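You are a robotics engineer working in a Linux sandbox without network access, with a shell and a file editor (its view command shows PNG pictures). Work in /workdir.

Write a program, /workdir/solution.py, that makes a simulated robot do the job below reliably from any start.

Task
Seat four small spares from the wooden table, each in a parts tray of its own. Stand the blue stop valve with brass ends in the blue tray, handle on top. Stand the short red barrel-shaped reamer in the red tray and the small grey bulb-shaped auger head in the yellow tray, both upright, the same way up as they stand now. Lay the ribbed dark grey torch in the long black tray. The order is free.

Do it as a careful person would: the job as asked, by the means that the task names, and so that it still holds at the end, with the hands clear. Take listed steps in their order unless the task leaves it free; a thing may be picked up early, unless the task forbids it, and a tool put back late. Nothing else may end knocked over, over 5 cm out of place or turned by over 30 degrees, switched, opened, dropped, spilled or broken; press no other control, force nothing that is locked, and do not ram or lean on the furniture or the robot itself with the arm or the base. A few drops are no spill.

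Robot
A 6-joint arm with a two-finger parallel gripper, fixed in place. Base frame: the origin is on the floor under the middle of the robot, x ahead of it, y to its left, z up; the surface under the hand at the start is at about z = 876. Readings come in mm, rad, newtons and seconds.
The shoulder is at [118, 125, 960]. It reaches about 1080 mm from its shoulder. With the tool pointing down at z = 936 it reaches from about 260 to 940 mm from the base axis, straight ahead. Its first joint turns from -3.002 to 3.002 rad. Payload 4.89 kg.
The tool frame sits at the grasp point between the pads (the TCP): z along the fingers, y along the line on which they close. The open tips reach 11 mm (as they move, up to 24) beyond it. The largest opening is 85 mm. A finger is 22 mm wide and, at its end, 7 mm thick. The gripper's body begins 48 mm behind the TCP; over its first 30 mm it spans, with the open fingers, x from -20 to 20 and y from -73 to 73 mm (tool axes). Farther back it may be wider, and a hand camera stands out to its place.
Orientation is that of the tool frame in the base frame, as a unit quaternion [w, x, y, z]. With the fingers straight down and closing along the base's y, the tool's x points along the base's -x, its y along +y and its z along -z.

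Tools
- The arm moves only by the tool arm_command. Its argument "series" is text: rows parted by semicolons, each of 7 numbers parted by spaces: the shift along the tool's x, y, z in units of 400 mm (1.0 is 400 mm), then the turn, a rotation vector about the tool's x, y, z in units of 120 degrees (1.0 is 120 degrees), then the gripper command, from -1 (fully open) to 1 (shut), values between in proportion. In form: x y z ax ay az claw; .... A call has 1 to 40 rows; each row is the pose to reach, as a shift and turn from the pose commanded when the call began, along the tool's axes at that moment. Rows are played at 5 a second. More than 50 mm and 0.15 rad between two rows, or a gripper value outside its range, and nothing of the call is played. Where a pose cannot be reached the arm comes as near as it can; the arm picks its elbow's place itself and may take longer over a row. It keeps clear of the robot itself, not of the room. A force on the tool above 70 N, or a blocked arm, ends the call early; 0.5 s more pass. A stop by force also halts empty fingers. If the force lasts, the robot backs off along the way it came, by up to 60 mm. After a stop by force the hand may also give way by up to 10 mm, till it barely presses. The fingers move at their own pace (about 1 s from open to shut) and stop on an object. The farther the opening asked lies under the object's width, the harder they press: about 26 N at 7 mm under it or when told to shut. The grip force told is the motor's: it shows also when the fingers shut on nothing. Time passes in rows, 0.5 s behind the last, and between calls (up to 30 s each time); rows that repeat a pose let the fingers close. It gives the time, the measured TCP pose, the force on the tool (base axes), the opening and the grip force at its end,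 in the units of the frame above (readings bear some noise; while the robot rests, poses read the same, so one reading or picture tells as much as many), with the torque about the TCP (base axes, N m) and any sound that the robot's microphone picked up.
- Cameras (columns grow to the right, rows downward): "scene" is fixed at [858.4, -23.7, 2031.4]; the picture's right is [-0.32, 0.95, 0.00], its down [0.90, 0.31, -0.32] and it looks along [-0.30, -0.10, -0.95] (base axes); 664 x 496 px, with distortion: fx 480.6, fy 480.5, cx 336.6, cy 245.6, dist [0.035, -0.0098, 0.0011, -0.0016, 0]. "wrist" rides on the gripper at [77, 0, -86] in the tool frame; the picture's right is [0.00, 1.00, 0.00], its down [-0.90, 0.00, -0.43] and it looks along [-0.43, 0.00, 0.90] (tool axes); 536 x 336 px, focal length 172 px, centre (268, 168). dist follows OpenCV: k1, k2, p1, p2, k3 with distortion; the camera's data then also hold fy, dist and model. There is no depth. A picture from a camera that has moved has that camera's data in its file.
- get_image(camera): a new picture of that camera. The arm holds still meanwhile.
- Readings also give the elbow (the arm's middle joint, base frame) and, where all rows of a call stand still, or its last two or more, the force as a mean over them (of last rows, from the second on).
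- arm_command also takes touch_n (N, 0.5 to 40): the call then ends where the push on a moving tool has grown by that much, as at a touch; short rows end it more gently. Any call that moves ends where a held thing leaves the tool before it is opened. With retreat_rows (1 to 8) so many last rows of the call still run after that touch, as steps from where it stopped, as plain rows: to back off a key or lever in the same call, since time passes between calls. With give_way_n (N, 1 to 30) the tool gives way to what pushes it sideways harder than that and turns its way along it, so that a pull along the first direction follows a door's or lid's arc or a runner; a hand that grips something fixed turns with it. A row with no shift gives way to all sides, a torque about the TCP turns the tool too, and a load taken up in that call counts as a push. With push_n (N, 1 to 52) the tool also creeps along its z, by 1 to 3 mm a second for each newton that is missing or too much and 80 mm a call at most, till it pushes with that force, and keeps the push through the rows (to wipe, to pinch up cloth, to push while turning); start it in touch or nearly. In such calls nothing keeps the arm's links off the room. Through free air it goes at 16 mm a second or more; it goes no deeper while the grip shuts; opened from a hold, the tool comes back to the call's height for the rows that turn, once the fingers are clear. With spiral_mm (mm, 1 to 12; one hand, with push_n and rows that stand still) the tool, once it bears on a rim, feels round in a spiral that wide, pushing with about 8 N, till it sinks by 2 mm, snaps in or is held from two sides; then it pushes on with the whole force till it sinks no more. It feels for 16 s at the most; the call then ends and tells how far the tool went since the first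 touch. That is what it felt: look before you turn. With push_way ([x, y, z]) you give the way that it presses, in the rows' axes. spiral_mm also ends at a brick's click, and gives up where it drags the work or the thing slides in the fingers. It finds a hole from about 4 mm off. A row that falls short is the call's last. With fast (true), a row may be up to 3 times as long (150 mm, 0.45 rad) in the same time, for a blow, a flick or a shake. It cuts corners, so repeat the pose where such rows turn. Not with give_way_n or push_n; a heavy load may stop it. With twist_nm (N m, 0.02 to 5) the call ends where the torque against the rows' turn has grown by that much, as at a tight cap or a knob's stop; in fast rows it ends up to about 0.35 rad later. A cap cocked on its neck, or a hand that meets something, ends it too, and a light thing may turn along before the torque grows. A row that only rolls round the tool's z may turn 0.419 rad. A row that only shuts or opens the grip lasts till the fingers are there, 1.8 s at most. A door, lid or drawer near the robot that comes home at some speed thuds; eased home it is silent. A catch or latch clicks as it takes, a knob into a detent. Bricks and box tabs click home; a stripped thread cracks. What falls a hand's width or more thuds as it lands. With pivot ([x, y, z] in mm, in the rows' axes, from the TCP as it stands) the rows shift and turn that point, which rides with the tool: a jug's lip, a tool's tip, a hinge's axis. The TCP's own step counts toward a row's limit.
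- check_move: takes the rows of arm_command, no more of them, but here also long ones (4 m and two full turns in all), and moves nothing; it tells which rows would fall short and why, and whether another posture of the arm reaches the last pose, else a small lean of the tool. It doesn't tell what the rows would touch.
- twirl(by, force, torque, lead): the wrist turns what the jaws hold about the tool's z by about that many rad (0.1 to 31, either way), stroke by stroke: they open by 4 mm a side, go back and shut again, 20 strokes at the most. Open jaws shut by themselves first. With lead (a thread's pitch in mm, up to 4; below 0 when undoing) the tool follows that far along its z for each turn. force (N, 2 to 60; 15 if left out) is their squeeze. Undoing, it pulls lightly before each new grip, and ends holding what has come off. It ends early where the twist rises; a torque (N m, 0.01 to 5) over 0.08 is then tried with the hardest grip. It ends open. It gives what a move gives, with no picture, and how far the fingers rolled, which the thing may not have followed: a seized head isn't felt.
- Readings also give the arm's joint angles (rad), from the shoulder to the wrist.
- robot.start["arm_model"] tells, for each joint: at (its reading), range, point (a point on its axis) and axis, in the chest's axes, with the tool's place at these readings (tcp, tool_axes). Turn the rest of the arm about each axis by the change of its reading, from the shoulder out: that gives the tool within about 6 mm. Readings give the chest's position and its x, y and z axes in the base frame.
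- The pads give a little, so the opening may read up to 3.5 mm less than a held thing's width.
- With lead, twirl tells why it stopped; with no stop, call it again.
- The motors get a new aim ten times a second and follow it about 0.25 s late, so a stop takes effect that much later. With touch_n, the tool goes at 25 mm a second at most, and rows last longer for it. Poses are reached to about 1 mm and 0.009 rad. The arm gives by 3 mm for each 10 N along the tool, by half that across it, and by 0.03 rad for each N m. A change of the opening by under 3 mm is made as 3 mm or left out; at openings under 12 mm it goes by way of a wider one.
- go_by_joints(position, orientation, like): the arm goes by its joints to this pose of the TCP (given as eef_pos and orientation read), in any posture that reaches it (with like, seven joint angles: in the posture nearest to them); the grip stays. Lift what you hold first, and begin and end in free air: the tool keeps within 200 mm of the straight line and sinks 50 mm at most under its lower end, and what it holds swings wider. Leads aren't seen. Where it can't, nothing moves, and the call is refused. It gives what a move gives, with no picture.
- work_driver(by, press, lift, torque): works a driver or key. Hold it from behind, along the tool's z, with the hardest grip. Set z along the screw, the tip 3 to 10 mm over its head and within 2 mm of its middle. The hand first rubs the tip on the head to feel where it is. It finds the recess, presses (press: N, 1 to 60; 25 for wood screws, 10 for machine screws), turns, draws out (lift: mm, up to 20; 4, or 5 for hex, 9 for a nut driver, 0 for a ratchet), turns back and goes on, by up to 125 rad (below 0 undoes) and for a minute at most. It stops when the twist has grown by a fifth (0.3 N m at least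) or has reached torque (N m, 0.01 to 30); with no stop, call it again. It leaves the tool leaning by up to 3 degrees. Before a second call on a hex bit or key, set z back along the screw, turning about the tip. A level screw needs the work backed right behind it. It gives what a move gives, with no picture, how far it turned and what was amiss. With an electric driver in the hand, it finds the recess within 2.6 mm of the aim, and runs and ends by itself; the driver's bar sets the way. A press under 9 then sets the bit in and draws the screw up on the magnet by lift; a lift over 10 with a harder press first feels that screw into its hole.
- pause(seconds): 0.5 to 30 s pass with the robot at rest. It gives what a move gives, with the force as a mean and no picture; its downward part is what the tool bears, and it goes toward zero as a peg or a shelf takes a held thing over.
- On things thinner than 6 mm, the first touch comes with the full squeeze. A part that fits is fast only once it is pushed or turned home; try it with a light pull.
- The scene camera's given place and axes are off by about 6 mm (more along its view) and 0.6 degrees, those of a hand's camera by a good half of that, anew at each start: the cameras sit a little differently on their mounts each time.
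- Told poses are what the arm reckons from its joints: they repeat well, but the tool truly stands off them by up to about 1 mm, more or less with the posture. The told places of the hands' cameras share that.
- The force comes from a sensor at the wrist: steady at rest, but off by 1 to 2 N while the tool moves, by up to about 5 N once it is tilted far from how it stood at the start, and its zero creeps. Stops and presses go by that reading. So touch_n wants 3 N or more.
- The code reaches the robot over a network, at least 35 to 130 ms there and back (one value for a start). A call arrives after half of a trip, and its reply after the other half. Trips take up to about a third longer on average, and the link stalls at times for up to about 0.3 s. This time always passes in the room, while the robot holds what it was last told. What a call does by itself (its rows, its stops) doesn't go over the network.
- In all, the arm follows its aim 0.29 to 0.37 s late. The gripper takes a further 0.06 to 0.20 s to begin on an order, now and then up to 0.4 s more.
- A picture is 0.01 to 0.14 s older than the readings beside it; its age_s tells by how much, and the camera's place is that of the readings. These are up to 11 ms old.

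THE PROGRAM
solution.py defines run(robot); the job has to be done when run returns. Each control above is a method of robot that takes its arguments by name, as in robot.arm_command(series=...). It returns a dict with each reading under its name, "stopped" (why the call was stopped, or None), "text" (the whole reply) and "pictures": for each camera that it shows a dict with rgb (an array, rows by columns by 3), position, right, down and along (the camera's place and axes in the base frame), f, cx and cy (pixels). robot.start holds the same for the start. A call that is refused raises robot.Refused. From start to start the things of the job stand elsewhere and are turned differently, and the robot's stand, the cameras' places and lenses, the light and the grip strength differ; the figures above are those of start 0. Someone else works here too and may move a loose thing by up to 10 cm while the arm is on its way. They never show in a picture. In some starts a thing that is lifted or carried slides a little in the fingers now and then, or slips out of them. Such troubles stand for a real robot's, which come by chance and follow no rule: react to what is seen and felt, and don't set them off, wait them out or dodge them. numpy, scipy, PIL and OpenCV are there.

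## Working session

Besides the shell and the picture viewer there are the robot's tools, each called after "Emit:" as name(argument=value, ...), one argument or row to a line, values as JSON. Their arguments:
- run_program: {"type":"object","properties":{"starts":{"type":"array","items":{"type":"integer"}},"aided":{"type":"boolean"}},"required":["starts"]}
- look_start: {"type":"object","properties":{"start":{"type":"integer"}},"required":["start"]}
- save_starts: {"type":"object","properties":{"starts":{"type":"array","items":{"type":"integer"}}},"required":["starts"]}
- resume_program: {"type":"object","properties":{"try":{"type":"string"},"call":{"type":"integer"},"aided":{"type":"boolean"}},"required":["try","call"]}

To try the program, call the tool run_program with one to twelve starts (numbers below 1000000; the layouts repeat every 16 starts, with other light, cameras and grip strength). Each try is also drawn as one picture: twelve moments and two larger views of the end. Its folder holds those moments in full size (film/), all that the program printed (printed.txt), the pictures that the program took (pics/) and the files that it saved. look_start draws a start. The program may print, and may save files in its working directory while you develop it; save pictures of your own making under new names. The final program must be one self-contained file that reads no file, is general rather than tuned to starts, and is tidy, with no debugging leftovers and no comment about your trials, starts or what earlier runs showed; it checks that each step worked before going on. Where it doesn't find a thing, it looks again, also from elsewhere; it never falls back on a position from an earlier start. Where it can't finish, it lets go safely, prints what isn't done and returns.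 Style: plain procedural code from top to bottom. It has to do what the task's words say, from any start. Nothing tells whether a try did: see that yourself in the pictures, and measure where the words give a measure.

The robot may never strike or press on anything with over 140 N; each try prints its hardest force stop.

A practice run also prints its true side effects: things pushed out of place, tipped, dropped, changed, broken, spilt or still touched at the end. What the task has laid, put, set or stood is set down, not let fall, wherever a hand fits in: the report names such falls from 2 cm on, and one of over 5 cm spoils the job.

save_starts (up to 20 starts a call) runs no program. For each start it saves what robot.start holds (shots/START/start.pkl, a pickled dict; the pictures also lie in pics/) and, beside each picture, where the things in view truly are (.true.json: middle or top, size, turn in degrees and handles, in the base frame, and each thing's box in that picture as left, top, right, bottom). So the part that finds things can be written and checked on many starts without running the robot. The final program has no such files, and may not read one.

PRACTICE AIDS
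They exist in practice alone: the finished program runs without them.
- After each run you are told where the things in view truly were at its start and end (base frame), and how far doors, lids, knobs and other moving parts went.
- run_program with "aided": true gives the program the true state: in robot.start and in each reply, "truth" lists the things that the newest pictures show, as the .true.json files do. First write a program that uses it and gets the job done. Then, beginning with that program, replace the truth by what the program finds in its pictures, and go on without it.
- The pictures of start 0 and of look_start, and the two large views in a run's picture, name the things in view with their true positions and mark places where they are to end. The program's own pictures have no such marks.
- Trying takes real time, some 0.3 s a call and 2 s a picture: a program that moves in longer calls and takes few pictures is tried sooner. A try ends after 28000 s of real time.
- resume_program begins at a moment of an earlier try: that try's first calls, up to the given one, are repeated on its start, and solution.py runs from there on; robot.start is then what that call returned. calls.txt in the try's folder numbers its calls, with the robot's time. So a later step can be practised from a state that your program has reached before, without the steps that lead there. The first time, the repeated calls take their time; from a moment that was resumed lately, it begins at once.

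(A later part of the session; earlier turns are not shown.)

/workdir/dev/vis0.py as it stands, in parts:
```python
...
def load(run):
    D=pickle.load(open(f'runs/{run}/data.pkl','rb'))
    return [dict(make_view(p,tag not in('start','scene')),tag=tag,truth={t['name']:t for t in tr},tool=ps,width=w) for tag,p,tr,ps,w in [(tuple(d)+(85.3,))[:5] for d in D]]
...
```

View /workdir/dev/o.png

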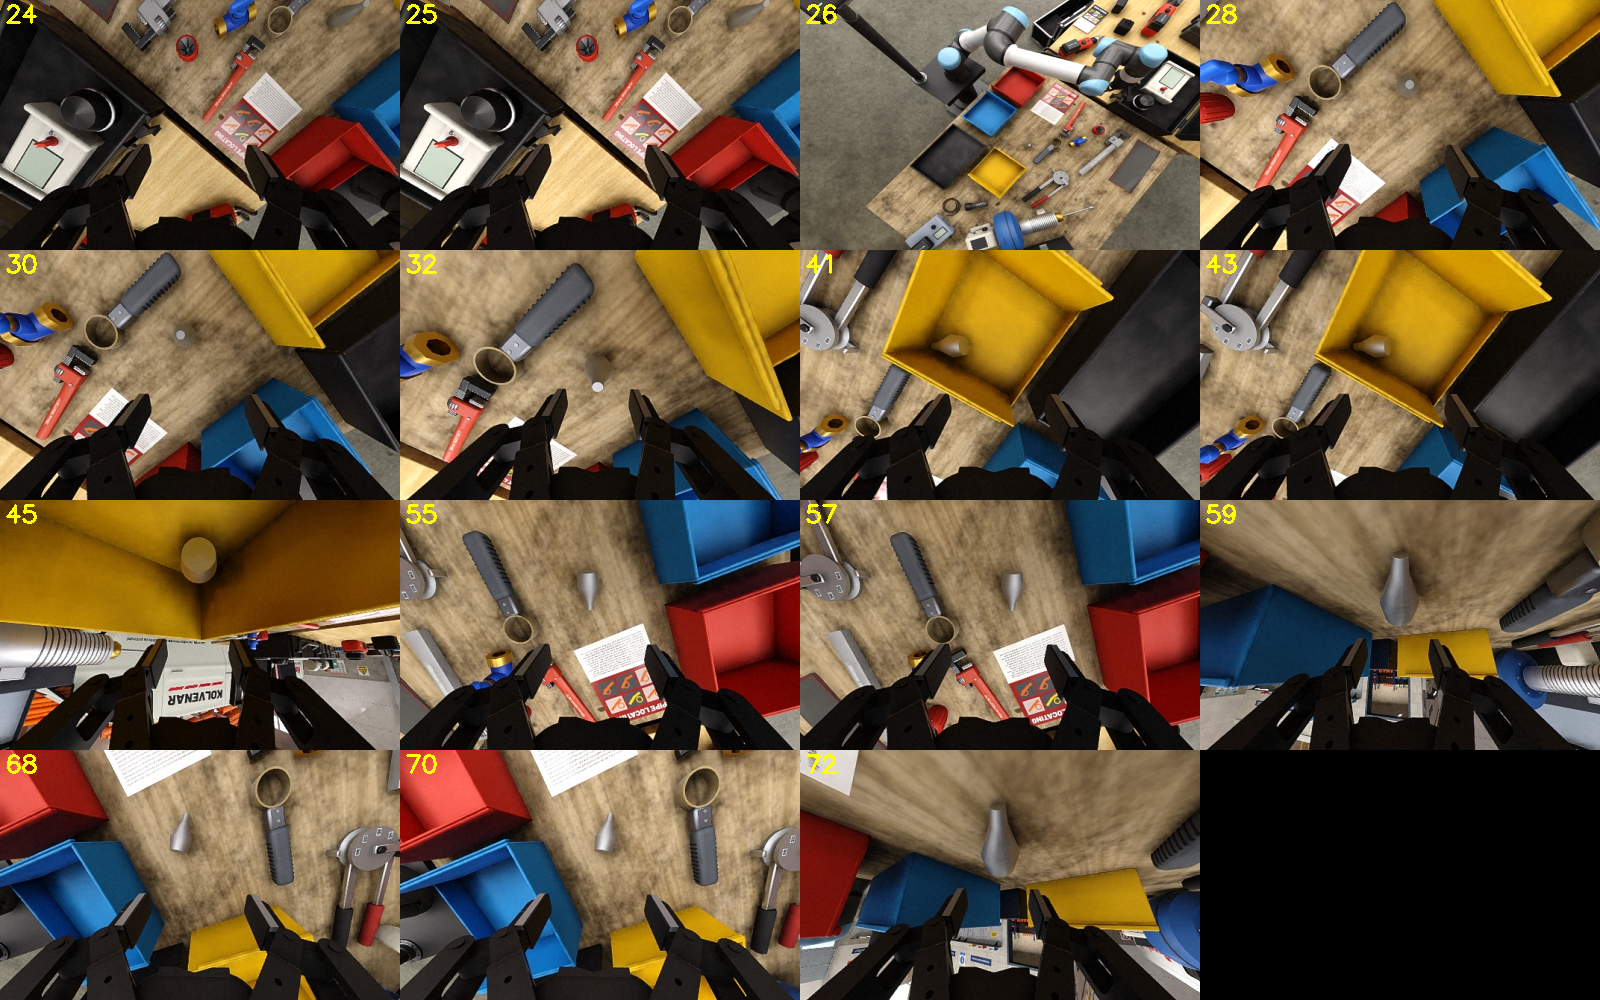

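```bash
cd /workdir && cat dev/p4_act.py
```

```text
# ---------------------------------------------------------------- moving

class Setback(Exception):
    """A step did not work; it has to be tried afresh."""


def out_of_time(world):
    return world.reply["time"] > world.deadline


def take_reading(world, reply):
    w, x, y, z = reply["orientation"]
    world.reply = reply
    world.axes = Rotation.from_quat([x, y, z, w]).as_matrix()
    world.pose = np.r_[reply["eef_pos"], attitude(world.axes)]
    near = reply["joint angles"][0] - reply["joint angles"][6]
    world.pose[3] = near + wrap(world.pose[3] - near)


def play(world, rows, **options):
    """Play poses as rows; returns why the arm stopped early, or None."""
    claw = 1 - 2 * world.opening / FULL_OPENING
    rows = np.vstack([rows, rows[-1]])
    for chunk in np.array_split(rows, 1 + (len(rows) - 1) // 40):
        shifts = (chunk[:, :3] - world.pose[:3]) @ world.axes / 400
        turns = Rotation.from_matrix(world.axes.T @ tool_axes(chunk)).as_rotvec() / (120 * DEG)
        series = "; ".join(" ".join(f"{value:.5f}" for value in (*row, claw)) for row in np.c_[shifts, turns])
        take_reading(world, world.robot.arm_command(series=series, **options))
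        if world.reply["stopped"] or np.linalg.norm(world.pose[:3] - chunk[-1, :3]) > 12:
            return world.reply["stopped"] or "it fell short"
    return None


def set_opening(world, opening):
    world.opening = min(opening, FULL_OPENING)
    play(world, world.pose[None])


def check_hold(world, rows, stopped):
    """Make sure that the part is still held as it was; if it is gone, note where along the rows to look for it."""
    held = world.held
    if not held or (abs(world.reply["width"] - held.width) < 5 and "left the tool" not in (stopped or "")):
        return
    set_opening(world, 0)
    if world.reply["width"] > 5:
        held.width = world.reply["width"]
        raise Setback("it slid in the fingers")
    way = rows[:np.linalg.norm(rows[:, :3] - world.pose[:3], axis=1).argmin() + 1, :3]
    behind = np.linalg.norm((way - way[-1])[:, :2], axis=1)
    world.places[held.name] = [way[abs(behind - 55).argmin()]] if stopped else list(way)
    world.fallen.add(held.name)
    world.held = None
    raise Setback("it slipped out of the fingers")


def move(world, path, step=40):
    """Follow a path through free air; the hand has to arrive, and with what it holds."""
    rows = path_rows(path, step)
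    stopped = play(world, rows)
    check_hold(world, rows, stopped)
    if stopped:
        raise Setback(f"the arm did not arrive ({stopped})")


def travel(world, goal):
    move(world, plan_path(world, goal), 35 if world.held else 45)


def feel_down(world, goal, step, force):
    """Go straight to the goal in even steps; returns whether a touch ended the way."""
    share = np.linspace(0, 1, int(np.linalg.norm(goal[:3] - world.pose[:3]) / step) + 2)[1:, None]
    rows = world.pose + (goal - world.pose) * share
    stopped = play(world, rows, touch_n=force)
    check_hold(world, rows, stopped)
    return bool(stopped)


def back_off(world):
    """Bring the empty hand straight up, out from among the things; by the joints if it is stuck."""
    start = world.robot.start
    try:
        for height in (60, 40, 20):
            goal = raised(world.pose, height)
            if posture(world.arm, goal[None])[0][0] and not play(world, path_rows([world.pose, goal], 15)):
                return
        if not posture(world.arm, world.pose[None])[0][0] and np.hypot(*world.pose[:2]) < 600:
            position, orientation, joints = (list(start[key]) for key in ("eef_pos", "orientation", "joint angles"))
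            take_reading(world, world.robot.go_by_joints(position=position, orientation=orientation, like=joints))
    except world.robot.Refused as trouble:
        print(f"while backing off: {trouble}")


# ---------------------------------------------------------------- looking

def hand_view(world):
    """A picture from the hand's camera, with the hand and what it holds blanked out."""
    view = make_view(world.robot.get_image(camera="wrist")["pictures"]["wrist"], world.mount)
    clear = np.ones(view.rgb.shape[:2], np.float32)
    solids = [grid(*spans) for spans in hand_blocks(world.reply["width"]) + [((-38, 38), (-42, 42), (-80, -62))]]
    for points in solids + ([load_points(world.held)] if world.held else []):
        fill_hull(clear, project(view, carried(world.pose, points)), 0.0)
    return blanked(view, cv2.erode(clear, np.ones((7, 7))))


def scene_view(world):
    return make_view(world.robot.get_image(camera="scene")["pictures"]["scene"])


def look(world, point, distance=240, lowest=0, side=UP):
    """Two views of the point, side by side, which also go into the height map; none if it is out of reach."""
    pose = plan_look(world, point, distance, lowest, side)
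    if pose is None:
        return []
    half = min(0.09 * distance, 30)
    first, second = sorted((sidestep(pose, step) for step in (-half, half)), key=lambda p: np.linalg.norm(p - world.pose))
    travel(world, first)
    if world.opening < FULL_OPENING:
        set_opening(world, FULL_OPENING)
    views = [hand_view(world)]
    move(world, [world.pose, second])
    views.append(hand_view(world))
    views[0].points = stereo_points(*views)
    map_points(world, views[0].points)
    return views


def polar(radius, degrees):
    return np.array([radius * np.cos(degrees * DEG), radius * np.sin(degrees * DEG), TABLE])


def survey(world):
    """Look over the work space from high up and set the hand's camera right; returns the pairs of views."""
    stations = [(470, 12), (470, -20), (500, -52), (830, -42), (830, -15), (830, 12)]
    if bearing(world.pose) < -0.3:
        stations = stations[2::-1] + stations[:2:-1]
    pairs = []
    for station in stations:
        try:
            pairs.append([packed(view) for view in look(world, polar(*station), 390, 1170)])
        except (Setback, world.robot.Refused):
            back_off(world)
    pairs = [pair for pair in pairs if pair]
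    views = [view for pair in pairs for view in pair] + [hand_view(world)]
    world.mount = finger_offset(views[::-1], world.pose[:3], world.axes, world.reply["width"])

    # The fingertips tell little about the camera's height; the level at which the table comes out does.
    levels = np.concatenate([view.points[:, 2] + world.mount @ view.axes[:, 2] - TABLE for view, _ in pairs] + [[0]])
    world.mount += np.median(levels[abs(levels) < 9]) * np.array([0, -0.27, 0.96])
    for view in views:
        view.at = view.at + world.mount @ view.axes
    world.heights[:] = BARE
    for view, _ in pairs:
        map_points(world, view.points + world.mount @ view.axes)
    world.clutter = world.heights.copy()
    return pairs


def share_of(heights, low, high):
    return np.mean((heights > TABLE + low) & (heights < TABLE + high)) if len(heights) else 0.0


def support(thing, points):
    """1 if the surface points over the thing's middle lie on it, -1 if they lie at other heights, 0 if they are few."""
    under = points[np.linalg.norm(points[:, :2] - thing.at[:2], axis=1) < 14]
    if len(under) < 60:
        return 0
    on_it = abs(under[:, 2] + 6 - relief(thing)[cells(under)]) < 12
    return 1 if on_it.sum() > 60 else -1 if on_it.mean() < 0.1 else 0


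def weighed(world, things, points=np.zeros((0, 3))):
    """The things that the heights allow, the likeliest first; `points` are surface points from their own views.

    A part that was met before is likelier near its last place, and as a new bump in a tray or on what was bare table.
    """
    allowed = []
    for thing in things:
        here = cells(thing.at + grid(range(-12, 13, 3), range(-12, 13, 3), [0]))
        around = cells(thing.at + grid(range(-150, 151, 6), range(-150, 151, 6), [0]))
        was_bare = 1
        if not (thing.name in PARTS and holder(world.things, thing.at)):
            on_table = share_of(world.heights[around], -7, 7) > 0.02 and 320 < np.hypot(*thing.at[:2]) < 1120
            if not on_table or share_of(world.heights[here], np.ptp(outline(thing)[:, 2]) + 20, 1000) > 0.3:
                continue
            was_bare = share_of(world.clutter[here], -12, 12)
        backing = support(thing, points)
        if backing < 0 or was_bare < 0.3 and thing.name in world.met:
            thing.score -= 0.13
        elif backing > 0 and was_bare > 0.7:
            thing.score += 0.1
        if thing.name in world.met:
            thing.score -= max(apart(thing.at, world.places[thing.name][0]) - 150, 0) / 2000
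        allowed.append(thing)
    return sorted(allowed, key=lambda thing: -thing.score)


def overview(world, name, views, states=(0,)):
    """Poses of the thing that fit views from high up."""
    middle, radius = (views[0].at, 330) if views[0].at[2] < TABLE + 600 else (polar(650, -12), 700)
    return search(name, views, world.things if name in PARTS else {}, middle, radius, 5 if name in PARTS else 2, states)


def leads(world, found):
    """Those of the poses that are likely and lie apart, the best first."""
    distinct = []
    for thing in weighed(world, found):
        if all(apart(thing.at, other.at) > 40 for other in distinct):
            distinct.append(thing)
    return distinct


def take_stock(world):
    """Note where the trays and then the parts seem to be."""
    groups = survey(world) + [[scene_view(world)]]
    for names in (TRAYS, PARTS):
        found = []
        for group in groups:
            views = [unpacked(view) for view in group]
            found += [thing for name in names for thing in overview(world, name, views)]
        for name in names:
            likely = leads(world, [thing for thing in found if thing.name == name])
            world.places[name] = [thing.at for thing in likely[:4]]
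            if likely and likely[0].score > MODELS[name].sure:
                world.things[name] = likely[0]


def best_of(favourite, others, lead):
    """The favourite, unless others fit better by the given lead; then the best of those."""
    return max([favourite] + [thing for thing in others if thing.score > favourite.score + lead], key=lambda thing: thing.score)


def update_trays(world, views):
    """Follow the trays that lie under these views; returns the names of those that were seen well."""
    seen = []
    for name in TRAYS:
        old = world.things.get(name)
        if old and beyond_walls(old, views[0].at) < 90:
            others = [fit(old, views, {}, 40, 4, (quarter + np.array([-4, 0, 4])) * DEG) for quarter in (0, 90, 180, 270)]
            new = best_of(refine(old, views, {}), [refine(box, views, {}) for box in others], 0.04)
            if new.score < TRAYS[name].sure:
                needed = TRAYS[name].sure + (0.1 if beyond_walls(old, views[0].at) > 0 else 0)
                new = best_of(new, [box for box in search(name, views, {}, old.at, 160, 2) if box.score > needed], 0.1)
            if new.score > TRAYS[name].sure:
                world.things[name] = new
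                seen.append(name)
            elif beyond_walls(old, views[0].at) < -30:
                old.score = new.score
    return seen


def stations_near(point):
    """Places that together cover the work space, the nearest first."""
    arcs = ((430, 24), (630, 16), (830, 12))
    stations = [polar(radius, degrees) for radius, step in arcs for degrees in range(-56, 29, step)]
    return sorted(stations, key=lambda station: apart(station, point))


def find_tray(world, name):
    """Make sure that the tray's place is known, by looking again from other places if need be."""
    for point in world.places[name] + stations_near(world.pose):
        if name in world.things or out_of_time(world):
            break
        views = look(world, np.r_[point[:2], TABLE], 330, 1120)
        found = leads(world, overview(world, name, views)) if views else []
        if found and found[0].score > TRAYS[name].sure:
            world.things[name] = found[0]
    return name in world.things


def close_views(world, point, side=UP):
    views = look(world, np.r_[point[:2], floor_at(world.things, point) + 20], side=side)
    if views:
        update_trays(world, views)
    return [without_rims(view, world.things) for view in views]


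def inspect(world, name, point):
    """Look closely at a place; returns the part if it seems to be there or nearby."""
    model, views = PARTS[name], close_views(world, point)
    if not views:
        return None
    found = weighed(world, search(name, views, world.things, point, 190, 5, range(len(model.rests))), views[0].points)
    if not found or found[0].score < 0.85 * model.sure:
        return None
    best = found[0]
    has_two_ends = model.rests[best.state].period == FULL_TURN
    rivals = [part for part in found if part.score > best.score - 0.07 and apart(part.at, best.at) < 70
              and (part.state != best.state or has_two_ends and abs(wrap(part.yaw - best.yaw)) > 2)]
    spot = vantage(world.things, best.at)
    if rivals and apart(spot, point) < 50:
        way = best.axes[:, 2 if best.state else 1] * [1, 1, 0] + [1e-3, 0, 0]
        way *= -1 if way @ (spot - best.at) < -10 else 1
        more = close_views(world, best.at, UP + 0.45 * way / np.linalg.norm(way))
        scores = [refine(part, views + more, world.things).score for part in [best] + rivals]
        best = ([best] + rivals)[np.argmax(scores)]
    return best


def places_to_try(world, name):
    """Where to look for the part: where it should be, round about that, where the scene camera hints, then all over."""
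    places = world.places[name] or [world.pose[:3]]
    yield from places
    yield from places[0] + ring(2, 0, 130, 5)
    hints = leads(world, overview(world, name, [scene_view(world)], range(len(PARTS[name].rests))))
    yield from (part.at for part in hints[:2])
    yield from stations_near(places[0])


def locate(world, name):
    """Find the part by close looks, the last of them from straight above it. A weak fit needs more looks."""
    expected = world.things.pop(name, None)
    tried, fitting = [], []
    for place in places_to_try(world, name):
        point = vantage(world.things, place)
        if any(apart(point, other) < 70 for other in tried):
            continue
        tried.append(point)
        part = inspect(world, name, point)
        if part and apart(vantage(world.things, part.at), point) > 50:
            tried.append(vantage(world.things, part.at))
            part = inspect(world, name, tried[-1])
        if part and apart(vantage(world.things, part.at), tried[-1]) < 50:
            fitting.append(part)
            if part.score > PARTS[name].sure or expected and expected.state == part.state and apart(expected.at, part.at) < 12:
                break
        if out_of_time(world) or fitting and len(tried) > 5:
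            break
    part = max(fitting, key=lambda part: part.score, default=None)
    if part:
        world.things[name], world.places[name] = part, [part.at]
        if name not in world.met:
            forget(world.clutter, part, TABLE)
            world.met.add(name)
    return part


# ---------------------------------------------------------------- the steps

def hover(world, plan):
    """Bring the hand over the plan's pose, as low as it is clear of everything, and give it the plan's opening."""
    poses = withdrawn(np.tile(plan.pose, (7, 1)), plan.lift + np.arange(0, 140, 20)[:, None])
    above = poses[np.minimum(room(world, obstacles(world), poses, hand_points(FULL_OPENING)), 9).argmax()]
    if world.pose[2] > above[2] + 30:
        world.opening = plan.opening
    travel(world, above)
    if world.opening != plan.opening:
        set_opening(world, plan.opening)


def drag_clear(world, part, plan):
    """Press lightly on the part and draw it a little way into the open."""
    hover(world, plan)
    if not feel_down(world, withdrawn(plan.pose, -14), 4, 4) or world.pose[2] > plan.pose[2] + 12:
        raise Setback("the fingertips did not come down on it")
    play(world, world.pose + np.linspace(0, 1, 12)[:, None] * plan.shift, push_n=4, push_way=list(-UP @ world.axes))
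    world.failed.clear()
    world.places[part.name] = [part.at + plan.shift[:3]]
    forget(world.heights, world.things.pop(part.name))
    back_off(world)


def pick_up(world, part, plan):
    """Come down round the part, close on it and lift it."""
    hover(world, plan)
    seen = refine(part, [without_rims(hand_view(world), world.things)], world.things)
    moved = seen.score < 0.6 * min(part.score, 0.65) or apart(seen.at, part.at) > 9
    if moved and apart(part.at, world.doubted) > 6:
        world.doubted = part.at
        raise Setback("it is no longer where it was seen")
    world.failed.append(plan)
    if feel_down(world, plan.pose, 5, 6) and world.pose[2] - plan.pose[2] > 4:
        raise Setback("the hand touched something on its way down")
    set_opening(world, 0)
    if not -6 < world.reply["width"] - plan.grip.width < (6 if len(world.failed) == 1 else 13):
        set_opening(world, plan.opening)
        raise Setback("the fingers did not close on it")
    world.failed.clear()
    axes = axes_in_hand(part, plan.pose)
    at = (part.at + part.axes @ plan.grip.point - world.pose[:3]) @ world.axes - axes @ plan.grip.point
    world.held = SimpleNamespace(name=part.name, state=part.state, at=at * [1, 0, 1], axes=axes, width=world.reply["width"],
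                                 bumped=False)
    forget(world.heights, world.things.pop(part.name))
    move(world, [world.pose, raised(world.pose, 30)], 15)


def set_down(world, plan, way_is_clear):
    """Lower the part till it bears on the floor, open the fingers and leave upwards."""
    held = world.held
    slow = raised(plan.pose, HANG)
    if world.pose[2] > slow[2] + 5:
        if way_is_clear:
            move(world, [world.pose, slow], 22)
        elif feel_down(world, slow, 5, 5):
            held.bumped = True
            raise Setback("it touched something on its way down")
    touched = feel_down(world, raised(plan.pose, -8), 2.5, 4)
    if touched and world.pose[2] > plan.pose[2] + 8:
        feel_down(world, raised(plan.pose, -8), 1.5, 5)
    let_go(world)
    world.places[held.name] = [plan.part.at]
    world.things[held.name] = plan.part
    move(world, [world.pose, raised(world.pose, plan.lift)], 15)


def let_go(world):
    held, world.held = world.held, None
    world.fallen.discard(held.name)
    set_opening(world, held.width + GRIP_MARGIN)


def deliver(world):
    """Set the held part down in its tray, or on the table if it has to be gripped anew first."""
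    held = world.held
    name = PARTS[held.name].tray
    tray_floor = TABLE + TRAYS[name].floor
    for _ in range(3):
        box, maps = world.things[name], obstacles(world)
        final = PARTS[held.name].rests[held.state].then == 0 and not held.bumped
        plans = plan_set_down(world, maps, tray_spots(box), 0, tray_floor) if final else []
        if not plans:
            break
        within = holder(world.things, world.pose[:3]) == name and not held.state
        travel(world, raised(plans[0].pose, HANG + (0 if within else TABLE + TRAYS[name].height - tray_floor)))
        seen = within or name in update_trays(world, [hand_view(world)])
        if np.linalg.norm(world.things[name].at - box.at) < 12:
            return set_down(world, plans[0], seen and not held.state)
    plan = plan_stopover(world, obstacles(world))
    if not plan:
        raise Setback("there is no place to set it down")
    travel(world, raised(plan.pose, HANG))
    set_down(world, plan, True)


def seat(world, name):
    """Work on the part till a close look shows it seated, or its time is used up. Returns whether it was handled."""
    world.deadline = min(world.reply["time"] + TIME_FOR_A_PART, TIME_FOR_THE_JOB)
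    world.seated.discard(name)
    handled = False
    for _ in range(16):
        try:
            if not world.held:
                part = locate(world, name) if find_tray(world, PARTS[name].tray) else None
                if not part:
                    print(f"{name}: it or its tray was not found")
                    break
                if world.things[PARTS[name].tray].score < 0.3:
                    del world.things[PARTS[name].tray]
                    raise Setback("its tray is no longer where it was seen")
                seated = part.state == 0 and holder(world.things, part.at) == PARTS[name].tray
                maps = obstacles(world, name)
                plan = None if seated and name not in world.fallen else plan_grip(world, maps, part)
                if seated and not (plan and plan.space > 5):
                    world.seated.add(name)
                    break
                drag = plan_drag(world, maps, part) if not plan or plan.space < 3 and world.failed else None
                if not (plan or drag) or out_of_time(world):
                    print(f"{name}: there is no {'time' if plan or drag else 'room for the fingers'} left")
                    break
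                handled = True
                if drag:
                    drag_clear(world, part, drag)
                    continue
                pick_up(world, part, plan)
            deliver(world)
        except (Setback, world.robot.Refused) as trouble:
            print(f"{name}: {trouble}")
            if not world.held:
                back_off(world)
    put_away(world)
    return handled


def put_away(world):
    """If a part is still held, lower it onto whatever is under it and let go there."""
    for _ in range(3):
        if not world.held:
            return
        world.places[world.held.name] = [world.pose[:3]]
        try:
            feel_down(world, raised(world.pose, TABLE + 25 - world.pose[2]), 4, 4)
            let_go(world)
        except (Setback, world.robot.Refused) as trouble:
            print(f"while letting go: {trouble}")
        if not world.held:
            back_off(world)


def run(robot):
    world = SimpleNamespace(robot=robot, arm=arm_sizes(robot.start), mount=np.zeros(3), opening=FULL_OPENING, held=None,
                            heights=np.full(MAP_SHAPE, BARE, np.float32), things={}, places={}, met=set(), fallen=set(),
                            seated=set(), doubted=np.zeros(3), failed=[], deadline=TIME_FOR_THE_JOB)
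    take_reading(world, robot.start)
    take_stock(world)

    # Go round till a round finds nothing left to move, so that all four are seen in place at the end.
    for _ in range(4):
        if not any([seat(world, name) for name in PARTS if world.reply["time"] < TIME_FOR_THE_JOB]):
            break
    back_off(world)
    open_items = [name for name in PARTS if name not in world.seated]
    print("Not done: " + ", ".join(open_items) if open_items else "All four parts are seated.")
```

```bash
cd /workdir && cat > dev/t60.py <<'EOF'
import json,glob,os,sys
import numpy as np,cv2
run=sys.argv[1];starts=sys.argv[2:]
rows=[]
for s in starts:
    d=f'/workdir/runs/{run}_start{s}'
    fs=[f for f in sorted(glob.glob(d+'/pics/*wrist.png'))]
    js=[json.load(open(f[:-3]+'json')) for f in fs]
    dy=50 if int(s)%16 in (2,5,7,15) else 0
    row=[]
    for P in ([420,-130+dy,915],[415,110+dy,905],[670,-370+dy,914],[430,-450+dy,931]):
        P=np.array(P,float);best=None
        for f,j in list(zip(fs,js))[-12:]:
            v=P-np.array(j['position']);z=v@j['along']
            if z<=0: continue
            u=j['cx']+j['f']*(v@j['right'])/z;w=j['cy']+j['f']*(v@j['down'])/z
            if 70<u<466 and 55<w<230:
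                c=np.linalg.norm(v)
                if best is None or c<best[0]: best=(c,f,u,w)
        if best is None: row.append(np.zeros((180,180,3),np.uint8));continue
        _,f,u,w=best;im=cv2.imread(f)
        c=cv2.getRectSubPix(im,(110,110),(u,w));row.append(cv2.resize(c,(180,180),interpolation=cv2.INTER_CUBIC))
    r=np.hstack(row);cv2.putText(r,s,(4,22),0,.8,(255,255,255),2);rows.append(r)
if len(rows)%2: rows.append(np.zeros_like(rows[0]))
h=len(rows)//2
cv2.imwrite('/workdir/dev/o.png',np.hstack([np.vstack(rows[:h]),np.vstack(rows[h:])]))
EOF
python3 dev/t60.py 022 110 111 112 113 114 115 116 117 118 119; md5sum solution.py runs/022_start110/solution.py
```

```text
fad0ab3bc5d3e69ab4144ea98813ee1c  solution.py
fad0ab3bc5d3e69ab4144ea98813ee1c  runs/022_start110/solution.py
```

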